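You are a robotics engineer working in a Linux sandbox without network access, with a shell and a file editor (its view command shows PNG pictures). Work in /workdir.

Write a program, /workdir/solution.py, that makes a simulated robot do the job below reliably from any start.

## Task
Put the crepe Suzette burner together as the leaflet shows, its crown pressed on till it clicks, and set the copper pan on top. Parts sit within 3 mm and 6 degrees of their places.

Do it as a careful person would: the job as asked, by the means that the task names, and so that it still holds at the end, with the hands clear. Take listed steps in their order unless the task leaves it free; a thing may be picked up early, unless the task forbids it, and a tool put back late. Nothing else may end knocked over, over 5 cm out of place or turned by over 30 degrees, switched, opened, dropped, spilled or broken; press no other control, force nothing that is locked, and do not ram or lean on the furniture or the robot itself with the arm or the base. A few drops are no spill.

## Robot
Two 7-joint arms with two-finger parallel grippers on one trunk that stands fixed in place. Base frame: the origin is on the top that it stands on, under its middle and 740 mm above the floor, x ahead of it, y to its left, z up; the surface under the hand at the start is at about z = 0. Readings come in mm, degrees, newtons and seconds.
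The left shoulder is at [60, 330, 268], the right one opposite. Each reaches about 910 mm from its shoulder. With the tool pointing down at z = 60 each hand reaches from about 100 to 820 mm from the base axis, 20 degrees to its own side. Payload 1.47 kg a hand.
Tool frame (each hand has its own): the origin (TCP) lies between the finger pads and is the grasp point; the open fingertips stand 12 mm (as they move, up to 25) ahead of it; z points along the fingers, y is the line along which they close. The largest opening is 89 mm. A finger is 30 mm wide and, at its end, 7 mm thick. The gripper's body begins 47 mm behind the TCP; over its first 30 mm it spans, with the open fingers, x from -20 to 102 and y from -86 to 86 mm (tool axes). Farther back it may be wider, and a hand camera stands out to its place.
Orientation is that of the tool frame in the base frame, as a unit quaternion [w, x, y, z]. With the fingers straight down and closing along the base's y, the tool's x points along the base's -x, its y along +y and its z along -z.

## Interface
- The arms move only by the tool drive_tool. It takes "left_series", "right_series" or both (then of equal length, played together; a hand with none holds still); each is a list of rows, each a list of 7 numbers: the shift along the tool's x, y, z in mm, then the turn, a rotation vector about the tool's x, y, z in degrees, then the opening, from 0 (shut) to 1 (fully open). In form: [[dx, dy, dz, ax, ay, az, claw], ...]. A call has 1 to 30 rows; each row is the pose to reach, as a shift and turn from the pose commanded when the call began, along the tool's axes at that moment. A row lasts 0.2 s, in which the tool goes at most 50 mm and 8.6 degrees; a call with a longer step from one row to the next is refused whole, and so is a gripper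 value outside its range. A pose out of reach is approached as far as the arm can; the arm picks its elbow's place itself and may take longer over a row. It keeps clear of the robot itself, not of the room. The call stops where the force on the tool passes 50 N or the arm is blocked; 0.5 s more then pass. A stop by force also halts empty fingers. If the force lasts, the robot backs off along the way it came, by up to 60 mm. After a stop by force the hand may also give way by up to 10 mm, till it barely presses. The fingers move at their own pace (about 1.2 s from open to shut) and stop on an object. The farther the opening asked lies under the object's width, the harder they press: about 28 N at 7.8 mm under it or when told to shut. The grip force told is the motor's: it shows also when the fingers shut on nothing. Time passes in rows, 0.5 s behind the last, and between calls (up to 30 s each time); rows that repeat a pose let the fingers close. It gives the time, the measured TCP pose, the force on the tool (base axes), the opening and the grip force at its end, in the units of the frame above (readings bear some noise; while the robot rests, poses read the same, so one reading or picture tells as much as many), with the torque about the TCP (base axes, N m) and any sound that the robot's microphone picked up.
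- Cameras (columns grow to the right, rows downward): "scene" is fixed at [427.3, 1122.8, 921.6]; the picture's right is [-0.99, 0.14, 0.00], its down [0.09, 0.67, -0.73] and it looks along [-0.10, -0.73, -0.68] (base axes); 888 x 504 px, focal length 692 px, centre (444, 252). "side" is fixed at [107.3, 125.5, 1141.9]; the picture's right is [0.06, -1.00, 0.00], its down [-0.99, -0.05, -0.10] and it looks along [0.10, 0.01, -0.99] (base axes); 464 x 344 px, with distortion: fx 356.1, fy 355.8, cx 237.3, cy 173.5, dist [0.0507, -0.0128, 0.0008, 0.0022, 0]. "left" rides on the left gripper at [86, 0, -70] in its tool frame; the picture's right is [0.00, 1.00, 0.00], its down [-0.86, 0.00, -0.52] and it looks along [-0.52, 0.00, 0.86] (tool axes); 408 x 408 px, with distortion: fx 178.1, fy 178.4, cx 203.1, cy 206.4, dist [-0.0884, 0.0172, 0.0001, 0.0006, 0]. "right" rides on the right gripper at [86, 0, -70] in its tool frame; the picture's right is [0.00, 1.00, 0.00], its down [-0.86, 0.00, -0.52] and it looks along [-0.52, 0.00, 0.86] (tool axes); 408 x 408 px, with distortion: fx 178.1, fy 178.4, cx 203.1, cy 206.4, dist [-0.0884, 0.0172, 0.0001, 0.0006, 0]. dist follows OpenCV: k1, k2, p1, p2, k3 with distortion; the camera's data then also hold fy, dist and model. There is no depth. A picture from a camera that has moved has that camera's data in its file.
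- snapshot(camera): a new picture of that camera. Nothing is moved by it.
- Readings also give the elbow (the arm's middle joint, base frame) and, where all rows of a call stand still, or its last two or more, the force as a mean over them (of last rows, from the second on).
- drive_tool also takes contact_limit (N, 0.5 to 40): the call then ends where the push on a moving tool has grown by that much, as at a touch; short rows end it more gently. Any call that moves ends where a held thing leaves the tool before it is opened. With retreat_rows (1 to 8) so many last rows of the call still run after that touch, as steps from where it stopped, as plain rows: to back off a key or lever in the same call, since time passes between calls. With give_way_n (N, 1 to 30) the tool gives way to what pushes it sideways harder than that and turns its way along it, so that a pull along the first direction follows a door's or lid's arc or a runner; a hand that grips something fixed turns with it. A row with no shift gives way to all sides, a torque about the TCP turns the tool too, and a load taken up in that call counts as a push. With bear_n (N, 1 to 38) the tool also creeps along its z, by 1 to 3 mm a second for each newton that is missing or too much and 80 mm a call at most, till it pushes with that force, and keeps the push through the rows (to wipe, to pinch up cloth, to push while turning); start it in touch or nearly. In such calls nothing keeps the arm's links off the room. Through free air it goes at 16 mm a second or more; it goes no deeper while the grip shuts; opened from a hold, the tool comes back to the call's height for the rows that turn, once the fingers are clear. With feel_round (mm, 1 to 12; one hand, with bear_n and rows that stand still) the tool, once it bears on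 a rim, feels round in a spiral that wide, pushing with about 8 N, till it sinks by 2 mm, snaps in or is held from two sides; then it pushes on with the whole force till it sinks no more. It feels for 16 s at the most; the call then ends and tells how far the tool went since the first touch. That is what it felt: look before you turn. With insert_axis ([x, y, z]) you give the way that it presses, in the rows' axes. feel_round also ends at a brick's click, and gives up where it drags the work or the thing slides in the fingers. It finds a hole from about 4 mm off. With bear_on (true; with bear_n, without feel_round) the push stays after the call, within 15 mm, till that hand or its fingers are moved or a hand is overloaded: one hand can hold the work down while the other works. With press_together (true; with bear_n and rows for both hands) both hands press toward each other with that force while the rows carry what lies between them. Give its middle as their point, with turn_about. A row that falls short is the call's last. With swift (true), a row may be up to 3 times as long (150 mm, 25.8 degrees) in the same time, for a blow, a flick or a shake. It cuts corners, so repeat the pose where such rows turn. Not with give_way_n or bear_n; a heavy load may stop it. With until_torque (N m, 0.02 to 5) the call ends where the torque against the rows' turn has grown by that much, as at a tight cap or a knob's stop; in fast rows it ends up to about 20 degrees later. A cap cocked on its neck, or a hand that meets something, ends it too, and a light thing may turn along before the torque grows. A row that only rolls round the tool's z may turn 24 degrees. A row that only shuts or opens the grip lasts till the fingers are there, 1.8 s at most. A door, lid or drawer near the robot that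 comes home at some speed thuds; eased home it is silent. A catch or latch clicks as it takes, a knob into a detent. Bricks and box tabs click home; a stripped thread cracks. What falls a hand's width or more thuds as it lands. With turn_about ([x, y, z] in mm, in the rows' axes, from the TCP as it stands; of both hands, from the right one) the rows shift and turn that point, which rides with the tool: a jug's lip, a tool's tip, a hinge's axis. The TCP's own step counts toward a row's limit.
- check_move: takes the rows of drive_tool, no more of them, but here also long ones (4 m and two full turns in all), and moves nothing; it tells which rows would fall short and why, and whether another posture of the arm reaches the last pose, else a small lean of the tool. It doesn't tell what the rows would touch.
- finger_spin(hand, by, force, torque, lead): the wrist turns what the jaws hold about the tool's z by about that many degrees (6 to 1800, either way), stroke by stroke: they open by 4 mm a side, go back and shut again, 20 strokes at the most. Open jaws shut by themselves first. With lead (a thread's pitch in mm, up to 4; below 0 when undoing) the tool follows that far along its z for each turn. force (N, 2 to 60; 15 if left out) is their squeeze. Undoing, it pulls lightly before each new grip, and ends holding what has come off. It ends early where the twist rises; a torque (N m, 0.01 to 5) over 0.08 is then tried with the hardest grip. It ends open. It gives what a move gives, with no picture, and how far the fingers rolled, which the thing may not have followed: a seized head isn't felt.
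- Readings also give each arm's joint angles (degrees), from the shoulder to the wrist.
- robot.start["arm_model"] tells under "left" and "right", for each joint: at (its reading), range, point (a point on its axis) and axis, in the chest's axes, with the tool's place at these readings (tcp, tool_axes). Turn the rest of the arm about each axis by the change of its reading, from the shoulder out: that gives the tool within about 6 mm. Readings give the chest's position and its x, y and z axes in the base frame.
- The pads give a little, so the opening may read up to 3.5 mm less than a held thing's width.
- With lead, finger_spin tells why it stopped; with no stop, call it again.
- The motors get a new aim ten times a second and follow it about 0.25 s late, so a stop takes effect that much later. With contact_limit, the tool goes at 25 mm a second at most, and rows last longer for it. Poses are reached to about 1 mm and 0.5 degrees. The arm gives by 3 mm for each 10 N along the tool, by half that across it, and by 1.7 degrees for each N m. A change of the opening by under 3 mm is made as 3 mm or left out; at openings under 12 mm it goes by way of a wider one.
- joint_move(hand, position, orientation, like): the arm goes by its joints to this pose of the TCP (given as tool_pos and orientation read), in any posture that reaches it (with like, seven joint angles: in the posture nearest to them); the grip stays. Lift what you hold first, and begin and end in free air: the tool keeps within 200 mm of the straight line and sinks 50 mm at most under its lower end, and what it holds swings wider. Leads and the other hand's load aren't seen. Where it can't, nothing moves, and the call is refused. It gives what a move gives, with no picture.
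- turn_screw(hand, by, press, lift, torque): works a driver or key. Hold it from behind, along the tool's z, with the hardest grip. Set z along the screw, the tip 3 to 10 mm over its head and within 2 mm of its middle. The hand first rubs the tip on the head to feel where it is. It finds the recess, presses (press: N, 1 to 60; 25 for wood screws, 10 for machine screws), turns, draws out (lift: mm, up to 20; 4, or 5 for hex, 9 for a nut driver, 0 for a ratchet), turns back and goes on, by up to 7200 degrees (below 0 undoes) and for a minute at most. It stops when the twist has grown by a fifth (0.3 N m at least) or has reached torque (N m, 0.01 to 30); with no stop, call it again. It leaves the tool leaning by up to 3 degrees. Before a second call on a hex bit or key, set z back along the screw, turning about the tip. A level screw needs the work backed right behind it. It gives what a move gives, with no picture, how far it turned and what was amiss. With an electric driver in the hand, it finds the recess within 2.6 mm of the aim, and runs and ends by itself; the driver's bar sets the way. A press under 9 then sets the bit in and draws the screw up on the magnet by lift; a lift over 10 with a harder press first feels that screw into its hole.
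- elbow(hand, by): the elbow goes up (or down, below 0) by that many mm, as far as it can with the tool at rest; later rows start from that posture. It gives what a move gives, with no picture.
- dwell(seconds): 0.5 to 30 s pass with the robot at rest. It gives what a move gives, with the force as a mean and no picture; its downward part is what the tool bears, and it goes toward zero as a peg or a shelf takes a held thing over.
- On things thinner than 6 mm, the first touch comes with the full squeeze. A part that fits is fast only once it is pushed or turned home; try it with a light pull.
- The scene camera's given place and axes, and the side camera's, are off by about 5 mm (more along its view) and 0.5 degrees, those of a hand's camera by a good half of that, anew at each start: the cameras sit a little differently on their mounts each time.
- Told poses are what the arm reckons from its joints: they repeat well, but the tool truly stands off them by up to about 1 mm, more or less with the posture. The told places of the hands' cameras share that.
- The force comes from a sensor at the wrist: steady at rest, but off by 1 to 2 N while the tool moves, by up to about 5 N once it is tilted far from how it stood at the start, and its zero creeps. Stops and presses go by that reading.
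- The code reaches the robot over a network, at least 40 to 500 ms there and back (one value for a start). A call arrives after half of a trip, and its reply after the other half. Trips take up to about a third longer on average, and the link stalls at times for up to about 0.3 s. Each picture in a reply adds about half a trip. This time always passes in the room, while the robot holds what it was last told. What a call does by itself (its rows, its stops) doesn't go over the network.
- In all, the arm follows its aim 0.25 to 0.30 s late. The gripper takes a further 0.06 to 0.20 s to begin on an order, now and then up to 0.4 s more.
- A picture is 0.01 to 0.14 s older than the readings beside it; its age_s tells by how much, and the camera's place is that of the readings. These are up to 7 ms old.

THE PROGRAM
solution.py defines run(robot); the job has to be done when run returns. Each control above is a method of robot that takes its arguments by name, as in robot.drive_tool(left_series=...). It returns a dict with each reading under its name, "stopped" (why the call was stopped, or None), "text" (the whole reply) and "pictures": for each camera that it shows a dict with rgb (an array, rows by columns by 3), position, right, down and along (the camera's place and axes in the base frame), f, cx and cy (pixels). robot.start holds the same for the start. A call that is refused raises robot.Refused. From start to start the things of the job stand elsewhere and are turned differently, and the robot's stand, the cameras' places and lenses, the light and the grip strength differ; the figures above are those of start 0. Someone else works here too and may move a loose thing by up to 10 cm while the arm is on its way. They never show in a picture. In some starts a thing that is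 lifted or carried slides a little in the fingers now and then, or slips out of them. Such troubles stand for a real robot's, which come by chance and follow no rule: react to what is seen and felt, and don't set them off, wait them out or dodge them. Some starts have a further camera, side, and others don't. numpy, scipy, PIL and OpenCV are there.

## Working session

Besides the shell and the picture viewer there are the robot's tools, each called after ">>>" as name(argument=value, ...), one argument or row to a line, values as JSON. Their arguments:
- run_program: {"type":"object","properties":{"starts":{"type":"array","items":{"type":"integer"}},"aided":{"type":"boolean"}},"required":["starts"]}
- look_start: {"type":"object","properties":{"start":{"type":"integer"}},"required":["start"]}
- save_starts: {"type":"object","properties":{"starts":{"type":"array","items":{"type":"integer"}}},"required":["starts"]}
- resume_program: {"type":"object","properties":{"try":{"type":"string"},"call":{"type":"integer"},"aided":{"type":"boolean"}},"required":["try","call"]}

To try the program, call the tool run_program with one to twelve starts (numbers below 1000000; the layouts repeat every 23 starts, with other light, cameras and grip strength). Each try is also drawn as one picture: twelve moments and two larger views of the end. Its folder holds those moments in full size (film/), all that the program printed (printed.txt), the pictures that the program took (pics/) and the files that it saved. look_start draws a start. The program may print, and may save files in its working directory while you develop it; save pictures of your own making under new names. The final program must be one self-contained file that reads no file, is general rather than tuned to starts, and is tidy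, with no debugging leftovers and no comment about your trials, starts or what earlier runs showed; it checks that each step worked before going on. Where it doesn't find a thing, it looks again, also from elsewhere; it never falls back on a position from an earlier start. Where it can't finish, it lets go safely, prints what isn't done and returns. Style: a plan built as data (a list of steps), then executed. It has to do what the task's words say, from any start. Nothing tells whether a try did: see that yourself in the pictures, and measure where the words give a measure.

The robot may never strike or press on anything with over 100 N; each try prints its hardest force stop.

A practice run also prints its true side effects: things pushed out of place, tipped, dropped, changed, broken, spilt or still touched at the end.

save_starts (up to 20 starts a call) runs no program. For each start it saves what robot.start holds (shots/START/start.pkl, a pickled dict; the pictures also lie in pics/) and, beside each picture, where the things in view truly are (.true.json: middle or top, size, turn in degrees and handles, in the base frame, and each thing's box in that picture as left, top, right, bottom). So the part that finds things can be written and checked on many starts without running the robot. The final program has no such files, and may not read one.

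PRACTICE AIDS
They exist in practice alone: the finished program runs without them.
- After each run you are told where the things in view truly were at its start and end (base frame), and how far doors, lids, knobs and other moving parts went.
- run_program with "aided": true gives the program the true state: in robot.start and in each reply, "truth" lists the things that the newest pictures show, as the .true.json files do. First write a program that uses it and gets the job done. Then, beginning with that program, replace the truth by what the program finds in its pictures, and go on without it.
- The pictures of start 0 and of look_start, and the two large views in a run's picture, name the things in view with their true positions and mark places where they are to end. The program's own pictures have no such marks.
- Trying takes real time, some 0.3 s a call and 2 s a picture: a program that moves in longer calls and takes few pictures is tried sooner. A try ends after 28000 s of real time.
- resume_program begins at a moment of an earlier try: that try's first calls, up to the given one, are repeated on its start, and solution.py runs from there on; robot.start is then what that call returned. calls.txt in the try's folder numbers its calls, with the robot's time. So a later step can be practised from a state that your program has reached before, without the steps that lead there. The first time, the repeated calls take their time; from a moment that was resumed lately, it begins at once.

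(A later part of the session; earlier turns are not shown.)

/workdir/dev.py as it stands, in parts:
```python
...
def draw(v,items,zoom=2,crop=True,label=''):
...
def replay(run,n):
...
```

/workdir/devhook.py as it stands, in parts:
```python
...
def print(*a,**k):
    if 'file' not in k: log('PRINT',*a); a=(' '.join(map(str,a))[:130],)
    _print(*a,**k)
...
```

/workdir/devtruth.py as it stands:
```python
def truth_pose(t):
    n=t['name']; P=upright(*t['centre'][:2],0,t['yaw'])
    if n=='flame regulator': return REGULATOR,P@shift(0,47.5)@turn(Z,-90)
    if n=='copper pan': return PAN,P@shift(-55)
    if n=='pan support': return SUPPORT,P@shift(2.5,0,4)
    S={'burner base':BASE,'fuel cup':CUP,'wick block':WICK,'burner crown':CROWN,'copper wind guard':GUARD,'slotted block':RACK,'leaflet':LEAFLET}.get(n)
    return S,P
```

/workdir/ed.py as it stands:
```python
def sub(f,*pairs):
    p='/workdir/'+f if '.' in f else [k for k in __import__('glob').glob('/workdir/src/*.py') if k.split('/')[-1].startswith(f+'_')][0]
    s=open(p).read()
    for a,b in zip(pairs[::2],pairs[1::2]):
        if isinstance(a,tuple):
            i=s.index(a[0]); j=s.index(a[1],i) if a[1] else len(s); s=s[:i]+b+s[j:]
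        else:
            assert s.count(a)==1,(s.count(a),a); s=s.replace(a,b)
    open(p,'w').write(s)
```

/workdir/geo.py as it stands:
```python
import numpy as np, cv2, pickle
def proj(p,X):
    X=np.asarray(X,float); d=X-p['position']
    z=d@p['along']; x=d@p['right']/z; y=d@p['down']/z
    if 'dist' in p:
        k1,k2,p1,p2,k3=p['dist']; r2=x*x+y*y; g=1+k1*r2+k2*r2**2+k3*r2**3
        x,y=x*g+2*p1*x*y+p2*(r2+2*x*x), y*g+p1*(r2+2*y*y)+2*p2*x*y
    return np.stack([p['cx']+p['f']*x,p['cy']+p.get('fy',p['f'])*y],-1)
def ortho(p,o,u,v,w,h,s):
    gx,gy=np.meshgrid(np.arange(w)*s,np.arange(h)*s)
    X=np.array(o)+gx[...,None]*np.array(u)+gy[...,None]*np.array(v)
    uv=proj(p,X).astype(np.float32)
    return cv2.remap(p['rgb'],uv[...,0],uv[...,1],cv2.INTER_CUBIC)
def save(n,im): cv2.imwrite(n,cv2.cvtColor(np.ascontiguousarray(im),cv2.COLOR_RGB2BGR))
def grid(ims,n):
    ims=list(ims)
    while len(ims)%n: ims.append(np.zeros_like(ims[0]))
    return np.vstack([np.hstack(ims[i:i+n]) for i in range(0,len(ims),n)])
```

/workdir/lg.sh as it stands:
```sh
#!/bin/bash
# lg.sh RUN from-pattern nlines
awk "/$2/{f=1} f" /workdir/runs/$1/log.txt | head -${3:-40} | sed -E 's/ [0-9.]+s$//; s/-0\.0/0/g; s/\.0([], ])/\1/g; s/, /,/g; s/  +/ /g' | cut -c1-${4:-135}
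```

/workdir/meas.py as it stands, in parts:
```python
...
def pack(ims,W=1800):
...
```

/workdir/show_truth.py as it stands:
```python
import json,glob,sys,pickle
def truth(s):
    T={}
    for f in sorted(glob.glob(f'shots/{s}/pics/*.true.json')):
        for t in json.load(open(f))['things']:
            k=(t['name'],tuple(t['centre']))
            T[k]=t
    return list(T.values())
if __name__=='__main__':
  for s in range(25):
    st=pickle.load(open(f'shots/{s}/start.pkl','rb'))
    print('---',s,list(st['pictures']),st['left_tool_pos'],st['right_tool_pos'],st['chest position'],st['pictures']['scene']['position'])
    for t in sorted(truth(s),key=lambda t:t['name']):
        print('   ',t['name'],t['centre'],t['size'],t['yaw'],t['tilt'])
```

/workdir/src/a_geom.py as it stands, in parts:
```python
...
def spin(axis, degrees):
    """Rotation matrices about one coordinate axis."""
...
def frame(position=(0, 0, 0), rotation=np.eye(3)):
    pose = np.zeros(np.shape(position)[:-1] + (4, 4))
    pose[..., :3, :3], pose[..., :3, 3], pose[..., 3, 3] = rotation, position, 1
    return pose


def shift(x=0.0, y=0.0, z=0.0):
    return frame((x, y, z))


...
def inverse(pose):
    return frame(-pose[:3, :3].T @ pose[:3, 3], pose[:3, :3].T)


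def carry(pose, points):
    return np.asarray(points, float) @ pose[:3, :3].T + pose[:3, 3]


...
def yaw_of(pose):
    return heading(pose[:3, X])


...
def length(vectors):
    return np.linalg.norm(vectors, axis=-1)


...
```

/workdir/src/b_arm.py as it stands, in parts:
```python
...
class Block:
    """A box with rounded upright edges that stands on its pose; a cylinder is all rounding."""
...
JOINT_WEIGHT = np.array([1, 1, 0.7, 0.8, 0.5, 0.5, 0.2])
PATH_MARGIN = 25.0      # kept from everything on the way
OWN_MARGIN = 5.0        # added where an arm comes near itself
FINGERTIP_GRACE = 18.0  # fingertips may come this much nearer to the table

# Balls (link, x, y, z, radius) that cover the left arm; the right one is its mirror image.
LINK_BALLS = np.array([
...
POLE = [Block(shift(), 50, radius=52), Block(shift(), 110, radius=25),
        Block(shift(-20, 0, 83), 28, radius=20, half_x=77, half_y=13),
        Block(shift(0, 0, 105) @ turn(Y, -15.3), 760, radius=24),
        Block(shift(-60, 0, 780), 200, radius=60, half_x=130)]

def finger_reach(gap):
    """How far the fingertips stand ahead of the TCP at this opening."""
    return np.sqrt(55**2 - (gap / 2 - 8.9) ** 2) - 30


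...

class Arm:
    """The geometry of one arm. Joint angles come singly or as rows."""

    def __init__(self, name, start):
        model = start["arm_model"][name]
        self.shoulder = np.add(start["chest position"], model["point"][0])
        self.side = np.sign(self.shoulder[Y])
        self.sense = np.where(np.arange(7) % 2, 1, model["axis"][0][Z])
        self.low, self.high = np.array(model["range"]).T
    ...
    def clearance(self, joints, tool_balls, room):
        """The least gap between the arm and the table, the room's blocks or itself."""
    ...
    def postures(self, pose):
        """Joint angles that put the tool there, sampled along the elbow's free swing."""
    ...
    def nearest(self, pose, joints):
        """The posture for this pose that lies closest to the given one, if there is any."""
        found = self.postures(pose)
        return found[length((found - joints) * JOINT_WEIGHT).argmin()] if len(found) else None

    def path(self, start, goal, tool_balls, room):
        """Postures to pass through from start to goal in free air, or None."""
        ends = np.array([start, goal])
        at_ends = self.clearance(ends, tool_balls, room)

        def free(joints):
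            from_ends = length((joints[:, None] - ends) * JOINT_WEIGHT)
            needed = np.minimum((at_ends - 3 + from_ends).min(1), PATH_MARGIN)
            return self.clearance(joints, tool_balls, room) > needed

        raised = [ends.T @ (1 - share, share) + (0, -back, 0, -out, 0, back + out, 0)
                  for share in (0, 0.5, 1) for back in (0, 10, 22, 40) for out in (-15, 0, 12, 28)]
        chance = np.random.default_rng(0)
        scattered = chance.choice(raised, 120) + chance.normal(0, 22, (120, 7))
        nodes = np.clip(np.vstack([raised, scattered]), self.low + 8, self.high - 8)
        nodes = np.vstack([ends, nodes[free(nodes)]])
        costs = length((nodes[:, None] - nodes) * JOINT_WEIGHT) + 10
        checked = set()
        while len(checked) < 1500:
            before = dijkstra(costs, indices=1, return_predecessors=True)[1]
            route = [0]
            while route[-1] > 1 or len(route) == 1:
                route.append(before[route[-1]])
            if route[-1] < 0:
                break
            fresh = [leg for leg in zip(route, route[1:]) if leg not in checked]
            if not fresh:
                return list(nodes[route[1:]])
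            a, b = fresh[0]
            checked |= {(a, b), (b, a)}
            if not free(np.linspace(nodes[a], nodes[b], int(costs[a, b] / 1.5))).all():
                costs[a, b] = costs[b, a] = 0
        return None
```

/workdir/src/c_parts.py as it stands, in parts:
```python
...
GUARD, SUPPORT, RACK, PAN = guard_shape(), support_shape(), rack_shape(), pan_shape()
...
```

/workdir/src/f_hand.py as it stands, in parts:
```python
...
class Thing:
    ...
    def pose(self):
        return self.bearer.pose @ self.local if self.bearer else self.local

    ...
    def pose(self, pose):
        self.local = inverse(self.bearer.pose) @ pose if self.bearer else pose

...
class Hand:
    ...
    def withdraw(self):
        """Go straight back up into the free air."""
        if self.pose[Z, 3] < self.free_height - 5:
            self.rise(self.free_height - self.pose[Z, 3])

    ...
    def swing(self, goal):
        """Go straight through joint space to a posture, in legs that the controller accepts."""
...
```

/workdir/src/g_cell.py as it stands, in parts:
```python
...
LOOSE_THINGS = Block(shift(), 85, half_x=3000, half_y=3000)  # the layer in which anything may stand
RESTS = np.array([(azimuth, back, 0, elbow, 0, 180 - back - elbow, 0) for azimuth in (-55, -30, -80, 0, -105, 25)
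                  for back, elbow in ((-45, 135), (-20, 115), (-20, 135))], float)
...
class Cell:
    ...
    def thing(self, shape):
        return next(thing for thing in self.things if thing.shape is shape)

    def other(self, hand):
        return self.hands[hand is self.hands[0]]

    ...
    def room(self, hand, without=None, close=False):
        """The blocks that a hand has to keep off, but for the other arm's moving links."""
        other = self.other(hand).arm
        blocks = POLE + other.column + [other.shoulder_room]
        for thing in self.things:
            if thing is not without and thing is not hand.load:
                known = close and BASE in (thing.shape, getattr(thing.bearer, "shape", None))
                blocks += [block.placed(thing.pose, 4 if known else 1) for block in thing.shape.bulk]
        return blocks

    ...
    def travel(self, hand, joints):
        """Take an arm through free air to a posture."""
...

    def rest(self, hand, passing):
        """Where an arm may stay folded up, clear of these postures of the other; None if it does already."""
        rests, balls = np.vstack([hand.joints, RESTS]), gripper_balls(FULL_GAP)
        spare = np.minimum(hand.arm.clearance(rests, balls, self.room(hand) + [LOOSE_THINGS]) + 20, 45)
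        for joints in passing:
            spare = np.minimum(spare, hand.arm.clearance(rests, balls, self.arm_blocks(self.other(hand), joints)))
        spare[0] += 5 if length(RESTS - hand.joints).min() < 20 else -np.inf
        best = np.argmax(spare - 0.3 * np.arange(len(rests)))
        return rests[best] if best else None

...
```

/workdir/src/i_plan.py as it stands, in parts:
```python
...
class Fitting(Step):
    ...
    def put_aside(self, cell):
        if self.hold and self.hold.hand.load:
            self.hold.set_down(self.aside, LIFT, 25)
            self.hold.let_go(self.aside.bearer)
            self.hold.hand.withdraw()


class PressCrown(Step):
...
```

View /workdir/runs/019_start1/film.png

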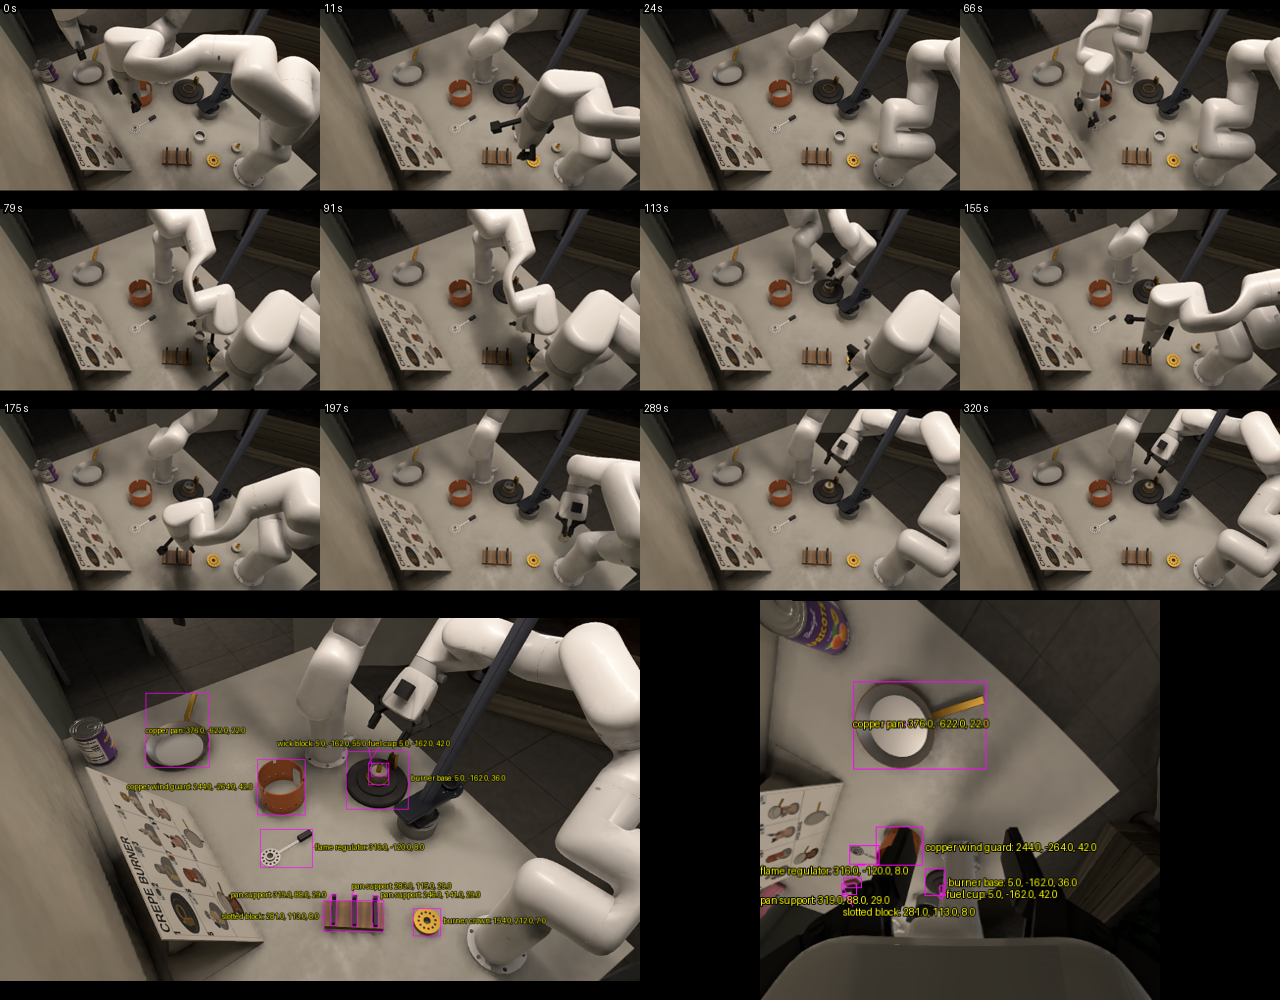

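```bash
cd /workdir && ./lg.sh 019_start12 '===== set the pan' 45 150; echo; grep -n -B12 -m1 "does not show" runs/019_start5/log.txt | cut -c1-150
```

```text
449 ===== set the pan on top
449 --- choice right cost 5.39 grasp 30 tilt 39.8
455 joint l [202,533.5,342.8] F [0,0,0] gap 19.9 q [-53,-45,-1,135,-1,90,1] dq 1.6 
456 drive r [203,-533.7,342.7] F [0,0,0] gap 12 
459 joint r [288.2,-353.9,137.7] F [0,0,1] gap 12 q [-37,-21,2,156,31,75,-57] dq 1.91 
459 fit pan v[105] s0.80 e470 d[-1.4,-0.7,-0.3,0,-0.1,1] err[-1.1 0.8 z-0.3/0 y0.2 t0.1/0]
464 drive r [291.6,-376.8,53.2] F [0,0,1] gap 12 
464 fit pan v[106] s0.73 e376 d[-0.5,0.7,0.1,0,0,-0.2] err[-1.8 1.4 z0.1/0 y0 t0.0/0]
464 fit pan v[105,106] s0.75 e847 d[0.4,-0.9,0.3,-0.1,-0.1,0.1] err[-1.2 0.6 z0.3/0 y0.1 t0.1/0]
467 drive r [288.7,-355.2,28.6] F [0,0,1] gap 12 
468 drive r [288.9,-355,29.2] F [-1,2,4] gap 3.1 
468 fit pan v[107] s0.41 e351 d[-0.7,-0.3,0.1,0.3,-0.5,0.5] err[-0.1 2.1 z0.9/0 y-1.3 t0.6/1]
468 fit pan v[107] s0.67 e346 d[-3,1.1,-0.4,0.3,-0.2,0.9] err[-2.7 2.9 z0.4/0 y-1 t0.4/1]
468 fit pan v[107] s0.67 e342 d[-3.1,1.1,-0.3,0.2,-0.3,0.5] err[-2.8 2.8 z0.5/0 y-1.4 t0.4/1]
468 plain 1
468 held z 0.37 off [-1.5,0.7,1.6,0.6,-0.4,-0.5]
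472 drive r [288.9,-355.2,138.5] F [-1,1,-3] gap 4.8 
472 fit pan v[108] s0.26 e338 d[0.8,-0.6,-0.9,-0.3,0.7,-0.8] err[-1.6 3.3 z109.3/94 y-1.8 t0.5/4]
472 fit pan v[108] s0.29 e343 d[-1.5,0.9,-3.8,-0.9,3,1.4] err[-4.3 4.1 z106.3/94 y0.3 t2.8/4]
472 fit pan v[108] s0.35 e345 d[0.6,2.3,-5.4,-1,2,0.3] err[-2.7 6 z104.8/94 y-0.8 t1.9/4]
472 plain 1
474 joint r [289.6,-354.3,139.6] F [0,0,-3] gap 5.2 q [-75,-27,39,155,41,84,-67] dq 4.74 
474 fit pan v[109] s0.33 e340 d[1.5,-1.5,-3.6,-2,1.7,-1.5] err[-0.3 1.5 z106.0/90 y-2.1 t2.9/5]
474 fit pan v[109] s0.30 e346 d[-1.3,1.7,-5,-1.1,2.7,0.6] err[-3.7 3.9 z104.7/90 y0 t3.1/5]
474 fit pan v[109] s0.34 e359 d[0.4,5.6,-9.2,-1,1.6,0.6] err[-3.2 8.1 z100.5/90 y0 t2.1/5]
474 plain 0
474 PRINT set the pan on top: it does not show how the copper pan lies in the fingers
477 joint r [444.3,-126.7,263.5] F [-1,0,-4] gap 5.7 q [-16,11,28,105,30,92,-51] dq 0.59 
479 joint r [333.3,193,206.6] F [0,1,-5] gap 6.1 q [40,49,20,54,17,100,-34] dq 2.07 
479 fit pan v[110] s0.17 e330 d[0.8,-0.5,-1.2,-0.7,0.7,-0.7] err[-2.8 0 z175.5/149 y-1.5 t0.9/8]
479 fit pan v[110] s0.28 e336 d[2.2,0.7,-3.2,-0.6,1.2,0.6] err[-4.2 1.2 z173.5/149 y-0.2 t1.2/8]
479 fit pan v[110] s0.23 e339 d[5.3,6.9,-10,-0.8,-2.2,-1.7] err[-10.8 3.1 z166.8/149 y-2.4 t2.6/8]
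479 plain 1
482 joint r [440.6,-125.2,272.1] F [0,1,-3] gap 6.1 q [-18,10,29,104,30,93,-51] dq 2.1 
484 joint r [290.3,-353.9,139.5] F [0,0,-3] gap 6.1 q [-75,-27,39,155,41,84,-66] dq 4.44 
484 fit pan v[111] s0.24 e342 d[2,-0.9,-1.2,-0.4,1.6,-1.8] err[-0.1 2.5 z108.3/77 y-2.6 t2.1/9]
484 fit pan v[111] s0.28 e346 d[-3.6,-0.2,-2,-0.7,4.7,2.3] err[-5.6 1.7 z107.6/77 y1.4 t5.2/9]
484 fit pan v[111] s0.29 e350 d[-0.6,-0.2,-1.2,-0.2,3.8,3.2] err[-2.7 2.5 z108.3/77 y2.3 t4.2/9]
484 plain 0
484 PRINT set the pan on top: it does not show how the copper pan lies in the fingers
487 joint r [445.3,-125.4,264.1] F [0,1,-3] gap 6.3 q [-16,11,28,105,30,92,-51] dq 0.82 
490 joint r [332.9,193.3,207.4] F [0,0,-5] gap 6.3 q [40,49,20,54,18,100,-34] dq 1.77 
490 fit pan v[112] s0.18 e333 d[2,-1,-1.8,-0.8,1.7,-1.9] err[-2.6 1.6 z176.1/144 y-2.8 t1.9/9]
490 fit pan v[112] s0.27 e339 d[3.7,0.3,-4,-1.2,1,-0.3] err[-4.2 3 z173.8/144 y-1.2 t1.7/9]
490 fit pan v[112] s0.18 e307 d[22,-1.8,-3.5,-2,-9.2,-7.7] err[-5.4 21.4 z174.4/144 y-8.4 t9.7/9]

549-568   fit support v[109] s0.69 e50 d[0.8, -0.1, 0.1, 0.0, 0.5, -0.2] err[0.8 -2.3 z17.1/16.0 y-0.2 t0.8/1] 0.0s
550-568   plain 0
551-568   held z 17.0 off [-4.1, -0.5, 0.2, -0.2, 6.4, 0.3]
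552-570 drive r [284.6, 135.8, 70.6] F [-1.0, -1.0, -1.0] gap 7.7  
553-572 drive r [284.7, 136.2, 66.8] F [-1.0, -1.0, 1.0] gap 7.7 STOP stopped in row 4 (right hand): the force on the tool changed 
554-572   fit support v[110] s0.53 e50 d[-0.0, -0.2, 0.0, -0.3, 0.0, -0.0] err[0.3 -2.6 z16.4/16.0 y-0.1 t0.5/1] 0.2s
555-572   fit support v[110] s0.57 e50 d[-0.7, -0.1, 0.7, -0.2, 0.9, 0.1] err[0.1 -2.0 z17.1/16.0 y0.1 t0.6/1] 0.1s
556-572   fit support v[110] s0.61 e49 d[0.5, -0.2, 0.3, -0.2, 0.3, 0.0] err[0.6 -3.0 z16.7/16.0 y-0.0 t0.3/1] 0.1s
557-572   plain 0
558-572   held z 16.41 off [-4.1, -0.4, 0.2, 0.1, 6.4, 0.1]
559-575 drive r [284.7, 136.3, 66.7] F [-1.0, -1.0, 0.0] gap 20.0  
560-577 drive r [284.5, 136.0, 166.6] F [-1.0, -0.0, 0.0] gap 20.0  
561:577 PRINT set pan support 2 in its notch: it does not show how the pan support lies in the fingers
```

```bash
cd /workdir && grep -E "cand|PRINT" runs/019_start6/log.txt | cut -c1-130 | head -30; grep -h -A1 "cand " runs/019_start{1,2,5,7,8,9,12}/log.txt | grep -E "cand|fit" | awk '/cand/{l=$4} /fit/{for(i=1;i<=NF;i++) if($i~/^s0\./) print $3,l,$i,$(i+1)}' | sort | awk '{a[$1]=a[$1]" "$2"/"$3"/"$4} END{for(k in a) print k,a[k]}'
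```

```text
0   cand leaflet l0.78 [396.0, 368.0] err[2.0 9.0 z0.0/0.0 y0.5 t0.0/0]
26   cand base l0.79 [397.5, -52.5] err[-3.5 1.5 z0.0/0.0 y0.5 t0.0/0]
26   cand pan l0.76 [717.5, 77.5] err[-7.0 12.5 z0.0/0.0 y2.0 t0.0/0]
26   cand guard l0.73 [505.0, 170.0] err[-5.0 3.0 z0.0/0.0 y-88.0 t0.0/0]
26   cand block l0.83 [57.5, 192.5] err[2.5 1.5 z0.0/0.0 y-1.0 t0.0/0]
26   cand crown l0.63 [35.0, -207.5] err[-1.0 1.5 z0.0/0.0 y0.0 t0.0/0]
26   cand block l0.78 [227.5, 92.5] err[-1.5 2.5 z0.0/0.0 y0.0 t0.0/0]
26   cand regulator l0.60 [792.5, 185.0] err[483.0 46.9 z0.0/0.0 y-93.0 t0.0/0]
26   cand cup l0.60 [112.5, 72.5] err[2.5 1.5 z0.0/0.0 y0.0 t0.0/0]
62 PRINT set the fuel cup in the base's ring: the burner base is not where it was
69   cand base l0.85 [408.13, -105.64] err[-0.9 0.4 z0.0/0.0 y5.0 t0.0/0]
237 PRINT lay the regulator on the crown: the flame regulator is not where it was
244   cand regulator l0.53 [676.77, 172.35] err[367.2 34.2 z0.0/0.0 y-30.0 t0.0/0]
249 PRINT lay the regulator on the crown: the flame regulator is not where it was
257   cand regulator l0.50 [625.31, 209.45] err[315.8 71.3 z0.0/0.0 y154.5 t0.0/0]
262 PRINT lay the regulator on the crown: the flame regulator is not where it was
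269   cand regulator l0.47 [601.17, 136.98] err[291.6 -1.1 z0.0/0.0 y109.5 t0.0/0]
275 PRINT lay the regulator on the crown: the flame regulator is not where it was
282   cand regulator l0.53 [603.92, 135.74] err[294.4 -2.4 z0.0/0.0 y109.5 t0.0/0]
287 PRINT lay the regulator on the crown: the flame regulator is not where it was
294   cand regulator l0.47 [596.81, 124.3] err[287.3 -13.8 z0.0/0.0 y100.5 t0.0/0]
300 PRINT lay the regulator on the crown: the flame regulator is not where it was
306   cand regulator l0.46 [552.03, 70.12] err[242.5 -68.0 z0.0/0.0 y127.5 t0.0/0]
320 PRINT lay the regulator on the crown: the flame regulator is not where it was
326 PRINT Not done: lay the regulator on the crown; see where the wind guard has its window; set the wind guard over them; see whi
pan  l0.61/s0.46/e1088 l0.63/s0.58/e1011 l0.65/s0.44/e1377 l0.66/s0.43/e1334 l0.70/s0.53/e1335 l0.72/s0.51/e1512 l0.82/s0.53/e1020
crown  l0.71/s0.62/e317 l0.74/s0.59/e381 l0.75/s0.53/e464 l0.77/s0.71/e374 l0.80/s0.48/e389 l0.81/s0.45/e296 l0.81/s0.54/e296
guard  l0.75/s0.34/e1621 l0.76/s0.30/e1353 l0.78/s0.51/e1689 l0.80/s0.48/e1771 l0.82/s0.41/e1151 l0.82/s0.45/e1165 l0.85/s0.67/e984 l0.86/s0.36/e1776
block  l0.55/s0.30/e273 l0.55/s0.59/e403 l0.57/s0.33/e279 l0.59/s0.56/e1376 l0.61/s0.58/e360 l0.62/s0.44/e790 l0.62/s0.45/e1449 l0.63/s0.40/e1314 l0.66/s0.41/e289 l0.66/s0.48/e293 l0.67/s0.51/e956 l0.70/s0.41/e1434 l0.71/s0.48/e315 l0.71/s0.57/e1111 l0.78/s0.53/e796 l0.83/s0.47/e1097 l0.85/s0.52/e965 l0.86/s0.42/e949 l0.87/s0.52/e958 l0.90/s0.61/e225
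base  l0.72/s0.45/e2753 l0.75/s0.39/e3182 l0.76/s0.60/e2577 l0.79/s0.47/e2975 l0.80/s0.39/e2991 l0.81/s0.40/e2769 l0.82/s0.55/e2672
regulator  l0.58/s0.36/e885 l0.61/s0.34/e1416 l0.64/s0.32/e805 l0.66/s0.53/e1498 l0.68/s0.38/e1499 l0.77/s0.39/e1285 l0.79/s0.41/e997
leaflet  l0.65/s0.38/e1022 l0.81/s0.41/e839 l0.82/s0.36/e847 l0.82/s0.37/e740 l0.83/s0.41/e979 l0.83/s0.42/e823 l0.84/s0.41/e859
cup  l0.56/s0.40/e497 l0.57/s0.39/e494 l0.62/s0.48/e585 l0.63/s0.41/e433 l0.64/s0.35/e384 l0.66/s0.34/e443 l0.72/s0.59/e397
```

```bash
cd /workdir && grep -A1 "cand regulator" runs/019_start6/log.txt | grep fit | cut -c1-60; grep -m1 -B22 "PRINT set pan support 2" runs/019_start5/log.txt | head -0; grep -n -E "fit support" runs/019_start5/log.txt | awk '{for(i=1;i<=NF;i++) if($i~/^s0\./) printf "%s%s/%s ",$4,$i,$(i+1)}' | cut -c1-900; cat > t2.py <<'E'
from dev import *
ims=[]
for run,ns,word in (('019_start12',(107,108,111),'pan'),):
  for n in ns:
    c,v=replay(run,n); t=c.thing(PAN)
    ims.append(draw(v,[(PAN,t.pose,[])],1.5,crop=False,label=str(n)))
save('v/a.png',pack(ims,1900))
E
python t2.py
```

```text
26   fit regulator v[5, 6, 7, 8, 9, 10, 11] s0.09 e381 d[0.7
244   fit regulator v[54, 55] s0.09 e304 d[-2.3, 2.5, -0.1, 
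257   fit regulator v[57, 58] s0.06 e524 d[2.0, 1.0, 0.1, 0.
269   fit regulator v[60, 61] s0.12 e507 d[0.6, 3.4, 0.0, -0
282   fit regulator v[63, 64] s0.11 e606 d[1.1, 0.7, 0.1, 0.
294   fit regulator v[66, 67] s0.12 e533 d[1.7, 4.5, 0.1, 0.
306   fit regulator v[69, 70] s0.05 e535 d[0.2, -3.4, -0.0, 
v[79,s0.66/e377 v[79,s0.44/e373 v[79,s0.65/e327 v[79,s0.43/e312 v[79,s0.63/e252 v[79,s0.46/e245 v[83]s0.75/e85 v[82,s0.69/e170 v[84]s0.38/e47 v[84]s0.77/e48 v[84]s0.76/e49 v[85]s0.81/e59 v[85]s0.81/e59 v[85]s0.77/e59 v[86]s0.55/e59 v[86]s0.84/e58 v[86]s0.84/e58 v[87]s0.83/e61 v[87]s0.82/e61 v[87]s0.82/e61 v[88]s0.82/e53 v[88]s0.84/e54 v[88]s0.65/e52 v[89,s0.73/e208 v[92]s0.69/e72 v[91,s0.78/e156 v[93]s0.37/e29 v[93]s0.50/e37 v[93]s0.49/e36 v[94]s0.43/e66 v[94]s0.66/e75 v[94]s0.66/e77 v[95]s0.62/e74 v[95]s0.62/e73 v[95]s0.61/e73 v[96]s0.61/e72 v[96]s0.59/e73 v[96]s0.59/e73 v[97]s0.31/e43 v[97]s0.41/e43 v[97]s0.41/e41 v[98]s0.32/e72 v[98]s0.73/e73 v[98]s0.75/e71 v[99]s0.62/e56 v[99]s0.64/e56 v[99]s0.69/e55 v[100]s0.43/e46 v[100]s0.45/e47 v[100]s0.46/e50 v[101]s0.34/e41 v[101]s0.44/e41 v[101]s0.47/e41 v[102]s0.31/e41 v[102]s0.46/e41 v[102]s0.53/e40 v[103]s0.34/e44 v[103]s0.57/e41 v[103]s0.4
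```

View /workdir/v/a.png

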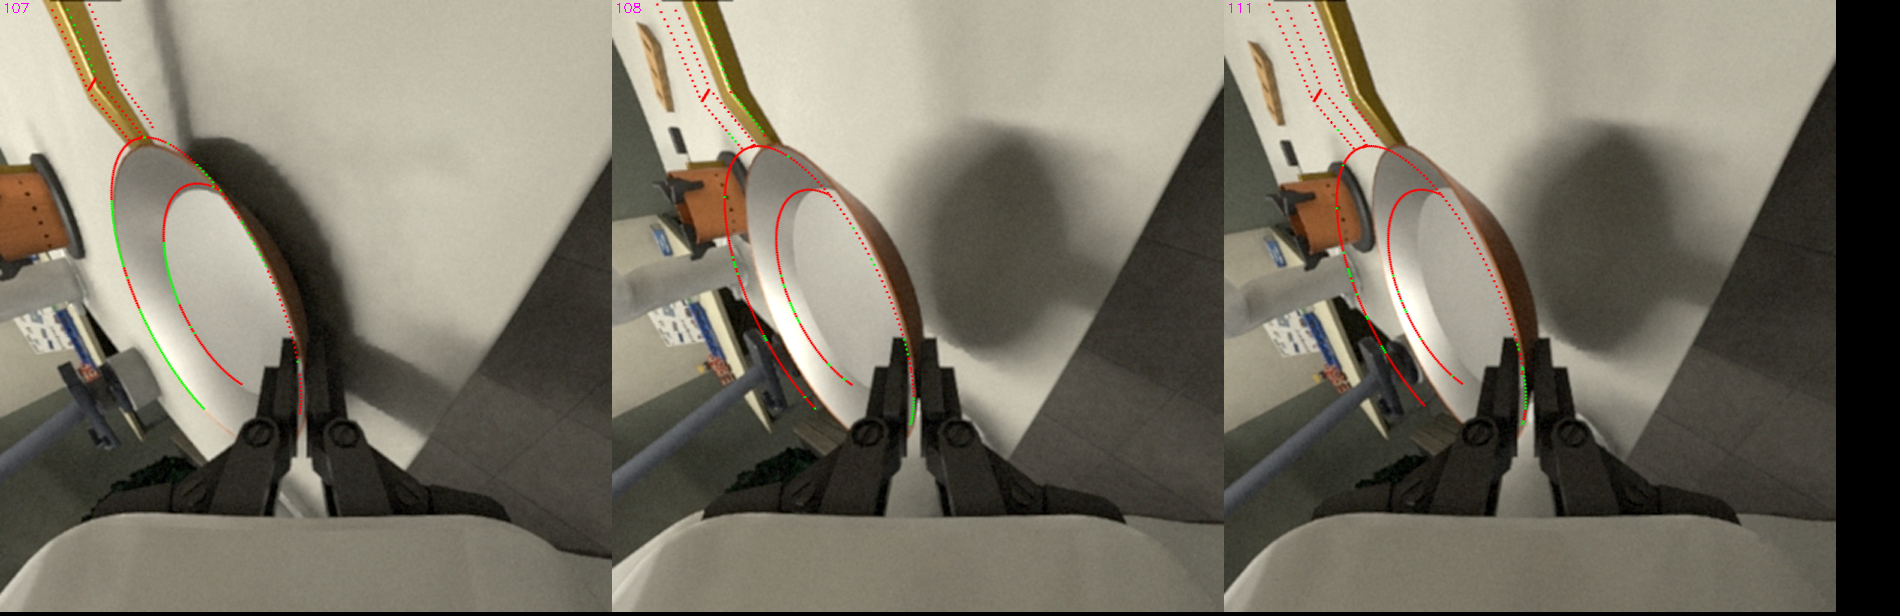

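```bash
cd /workdir && cp -r src src_019 && cat > e1.py <<'E'
from ed import sub
sub('b',
("    def path(self, start, goal", None),
'''    def path(self, start, goal, tool_balls, room):
        """Postures to pass through from start to goal in free air, or None."""
        ends, chance = np.array([start, goal]), np.random.default_rng(0)
        raised = [ends.T @ (1 - share, share) + (0, -back, 0, -out, 0, back + out, 0)
                  for share in (0, 0.5, 1) for back in (0, 10, 22, 40) for out in (-15, 0, 12, 28)]
        scattered = [chance.normal(chance.choice(middles, 80), scale)
                     for middles, scale in ((raised, 22), (ends, 8), (ends, 3))]
        nodes = np.vstack([ends, np.clip(np.vstack([raised, *scattered]), self.low + 6, self.high - 6)])
        return self.route(nodes, efforts(nodes) + 10, tool_balls, room)

    def low_path(self, guide, tool_balls, room):
        """Short legs near a path through free air that keep a load level and close above the table."""
        guide = np.vstack([np.linspace(a, b, int(length((b - a) * JOINT_WEIGHT) / 7) + 2)[:-1]
                           for a, b in zip(guide, guide[1:])] + guide[-1:])
        end, chance = self.tool(guide[-1]), np.random.default_rng(0)
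        on_table = end[Z, 3] - (carry(end, tool_balls[:, :3])[:, Z] - tool_balls[:, 3]).min()
        nodes = [guide[0], guide[-1], *guide[1:-1]]
        for posture in chance.choice(guide, 500):
            tool = self.tool(posture)
            place = [*chance.normal(tool[:2, 3], 60), on_table + chance.choice(CARRY_HEIGHTS)]
            nodes.append(self.nearest(frame(place, spin(Z, yaw_of(tool @ inverse(end))) @ end[:3, :3]), posture))
        nodes = np.array([node for node in nodes if node is not None])
        places, effort = self.tool(nodes)[:, :3, 3], efforts(nodes)
        heights = np.maximum(places[:, Z] - on_table, 0)
        short = (length(places[:, None] - places) < 130) & (effort < 30)
        return self.route(nodes, short * (effort + 5) * (1 + np.add.outer(heights, heights) / 30), tool_balls, room)

    def route(self, nodes, costs, tool_balls, room):
        """The cheapest free way from the first of some postures to the second, or None. No leg has cost 0."""
        at_ends = self.clearance(nodes[:2], tool_balls, room)

        def free(joints):
            from_ends = length((joints[:, None] - nodes[:2]) * JOINT_WEIGHT)
            needed = np.minimum((at_ends - 3 + 0.7 * from_ends).min(1), PATH_MARGIN)
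            return self.clearance(joints, tool_balls, room) > needed

        usable = free(nodes)
        nodes, costs, checked = nodes[usable], costs[usable][:, usable], set()
        while len(checked) < 1500:
            before = dijkstra(costs, indices=1, return_predecessors=True)[1]
            route = [0]
            while route[-1] > 1 or len(route) == 1:
                route.append(before[route[-1]])
            if route[-1] < 0:
                break
            fresh = [leg for leg in zip(route, route[1:]) if leg not in checked]
            if not fresh:
                return list(nodes[route[1:]])
            for a, b in fresh:
                checked |= {(a, b), (b, a)}
                if not free(np.linspace(nodes[a], nodes[b], int(efforts(nodes[[a, b]]).max() / 1.5) + 4)).all():
                    costs[a, b] = costs[b, a] = 0
        return None
''',
"FINGERTIP_GRACE = 18.0  # fingertips may come this much nearer to the table\n",
"FINGERTIP_GRACE = 18.0  # fingertips may come this much nearer to the table\nCARRY_HEIGHTS = (15, 15, 15, 40, 65, 95)\n",
"class Arm:",
'''def efforts(postures):
    """How far the joints have to turn between any two of these postures."""
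    return length((postures[:, None] - postures) * JOINT_WEIGHT)


class Arm:''',
"\n\ndef finger_reach(gap):",
"FENCE = Block(shift(-1100), 2000, half_x=1000)  # no arm crosses over behind the pole\n\n\ndef finger_reach(gap):")
sub('g',
"blocks = POLE + other.column + [other.shoulder_room]","blocks = POLE + other.column + [other.shoulder_room, FENCE]",
"    def rest(self, hand, passing):",
'''    def convey(self, hand, joints):
        """Take an arm with its load to a posture, as low over the table as the things on it allow."""
        arm, balls, air = hand.arm, hand.balls(), self.air(hand)
        raised = arm.nearest(shift(z=max(hand.free_height - hand.pose[Z, 3], 0)) @ hand.pose, hand.joints)
        guide = raised is not None and arm.path(raised, joints, balls, air)
        path = guide and arm.low_path([hand.joints, raised, *guide], balls,
                                      [block for block in air if block is not LOOSE_THINGS])
        if not path:
            self.travel(hand, joints)
            return
        hand.free_height = max(hand.free_height, arm.tool(joints)[Z, 3])
        for posture in path:
            hand.swing(posture)
        hand.free_height = hand.pose[Z, 3]

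    def rest(self, hand, passing):''',
"        hand.withdraw()\n        other.withdraw()\n","        if not hand.load:\n            hand.withdraw()\n        other.withdraw()\n")
E
python e1.py && cat > t1.py <<'E'
from dev import *
for run,n in (('019_start9',67),):
    c,v=replay(run,n); h=c.hands[0]; o=c.hands[1]
    air=c.air(h); b=h.balls()
    for rest in RESTS[:3]:
        t=time.time(); p=h.arm.path(h.joints,rest,b,air); print(rest,p and len(p),round(time.time()-t,1),h.arm.clearance(rest,b,air))
E
python t1.py; (python feas.py 0 > o0.txt & python feas.py 1 > o1.txt; wait); cat o0.txt o1.txt | sort -n
```

```text
[-55. -45.   0. 135.   0.  90.   0.] 2 0.7 121.26293604278615
[-55. -20.   0. 115.   0.  85.   0.] 2 0.8 122.89999999999998
[-55. -20.   0. 135.   0.  65.   0.] 2 0.5 51.33140192813775
0 cup l3 blo l2 cro r2 reg r0 gua r1 sup l5 sup l3 sup l5 pan r4 2s
1 cup r3 blo l8 cro r4 reg l2 gua l0 sup l5 sup r5 sup r3 pan r5 4s
2 cup l4 blo l2 cro l0 reg l7 gua l0 sup l2 sup l3 sup l0 pan l4 1s
3 cup r0 blo l2 cro l3 reg r6 gua r0 sup l3 sup l4 sup l2 pan l6 2s
4 cup l2 blo l2 cro l2 reg l6 gua l0 sup l3 sup r6 sup r7 pan r4 3s
5 cup l0 blo l2 cro l0 reg l5 gua r4 sup r2 sup r4 sup l2 pan r3 2s
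6 cup r1 blo r1 cro r4 reg r2 gua r0 sup r2 sup l16 sup l18>r1 pan l3 6s
7 cup l0 blo l1 cro l0 reg l6 gua l0 sup l2 sup l2 sup l2 pan l1 1s
8 cup l3 blo l1 cro r1 reg l2 gua l0 sup l2 sup r2 sup r3 pan r3 2s
9 cup r3 blo r1 cro l5 reg r0 gua l3 sup r2 sup r2 sup r2 pan r3 3s
10 cup r0 blo l1 cro l1 reg l0 gua l0 sup l2 sup l3 sup r4 pan r1 2s
11 cup r0 blo l3 cro l0 reg r5 gua r0 sup r2 sup l2 sup l3 pan l3 2s
12 cup r0 blo l2 cro l1 reg l7 gua r0 sup l4 sup l4 sup l1 pan r5 2s
13 cup r3 blo l1 cro l4 reg l0 gua l0 sup r4 sup l6 sup l4 pan r3 2s
14 cup l1 blo l2 cro r0 reg r1 gua l0 sup l4 sup l4 sup r6 pan l7 2s
15 cup l1 blo r2 cro l0 reg l0 gua r3 sup l3 sup l3 sup l4 pan r2 2s
16 cup l1 blo l4 cro r0 reg l2 gua l0 sup l2 sup l2 sup l3 pan r2 1s
17 cup r3 blo l2 cro l3 reg r2 gua l0 sup l2 sup l3 sup l2 pan l7 1s
18 cup l0 blo l1 cro l0 reg l4 gua r0 sup l2 sup l3 sup l6 pan r5 2s
19 cup l4 blo r2 cro l3 reg r3 gua r0 sup r2 sup l4 sup r3 pan r6 2s
20 cup l4 blo l3 cro l0 reg r1 gua r0 sup r2 sup r2 sup l2 pan r6 2s
21 cup l2 blo l1 cro l0 reg r2 gua l0 sup l3 sup l4 sup l4 pan l6 1s
22 cup l1 blo r1 cro l1 reg r0 gua r0 sup r2 sup l2 sup l3 pan r4 1s
```

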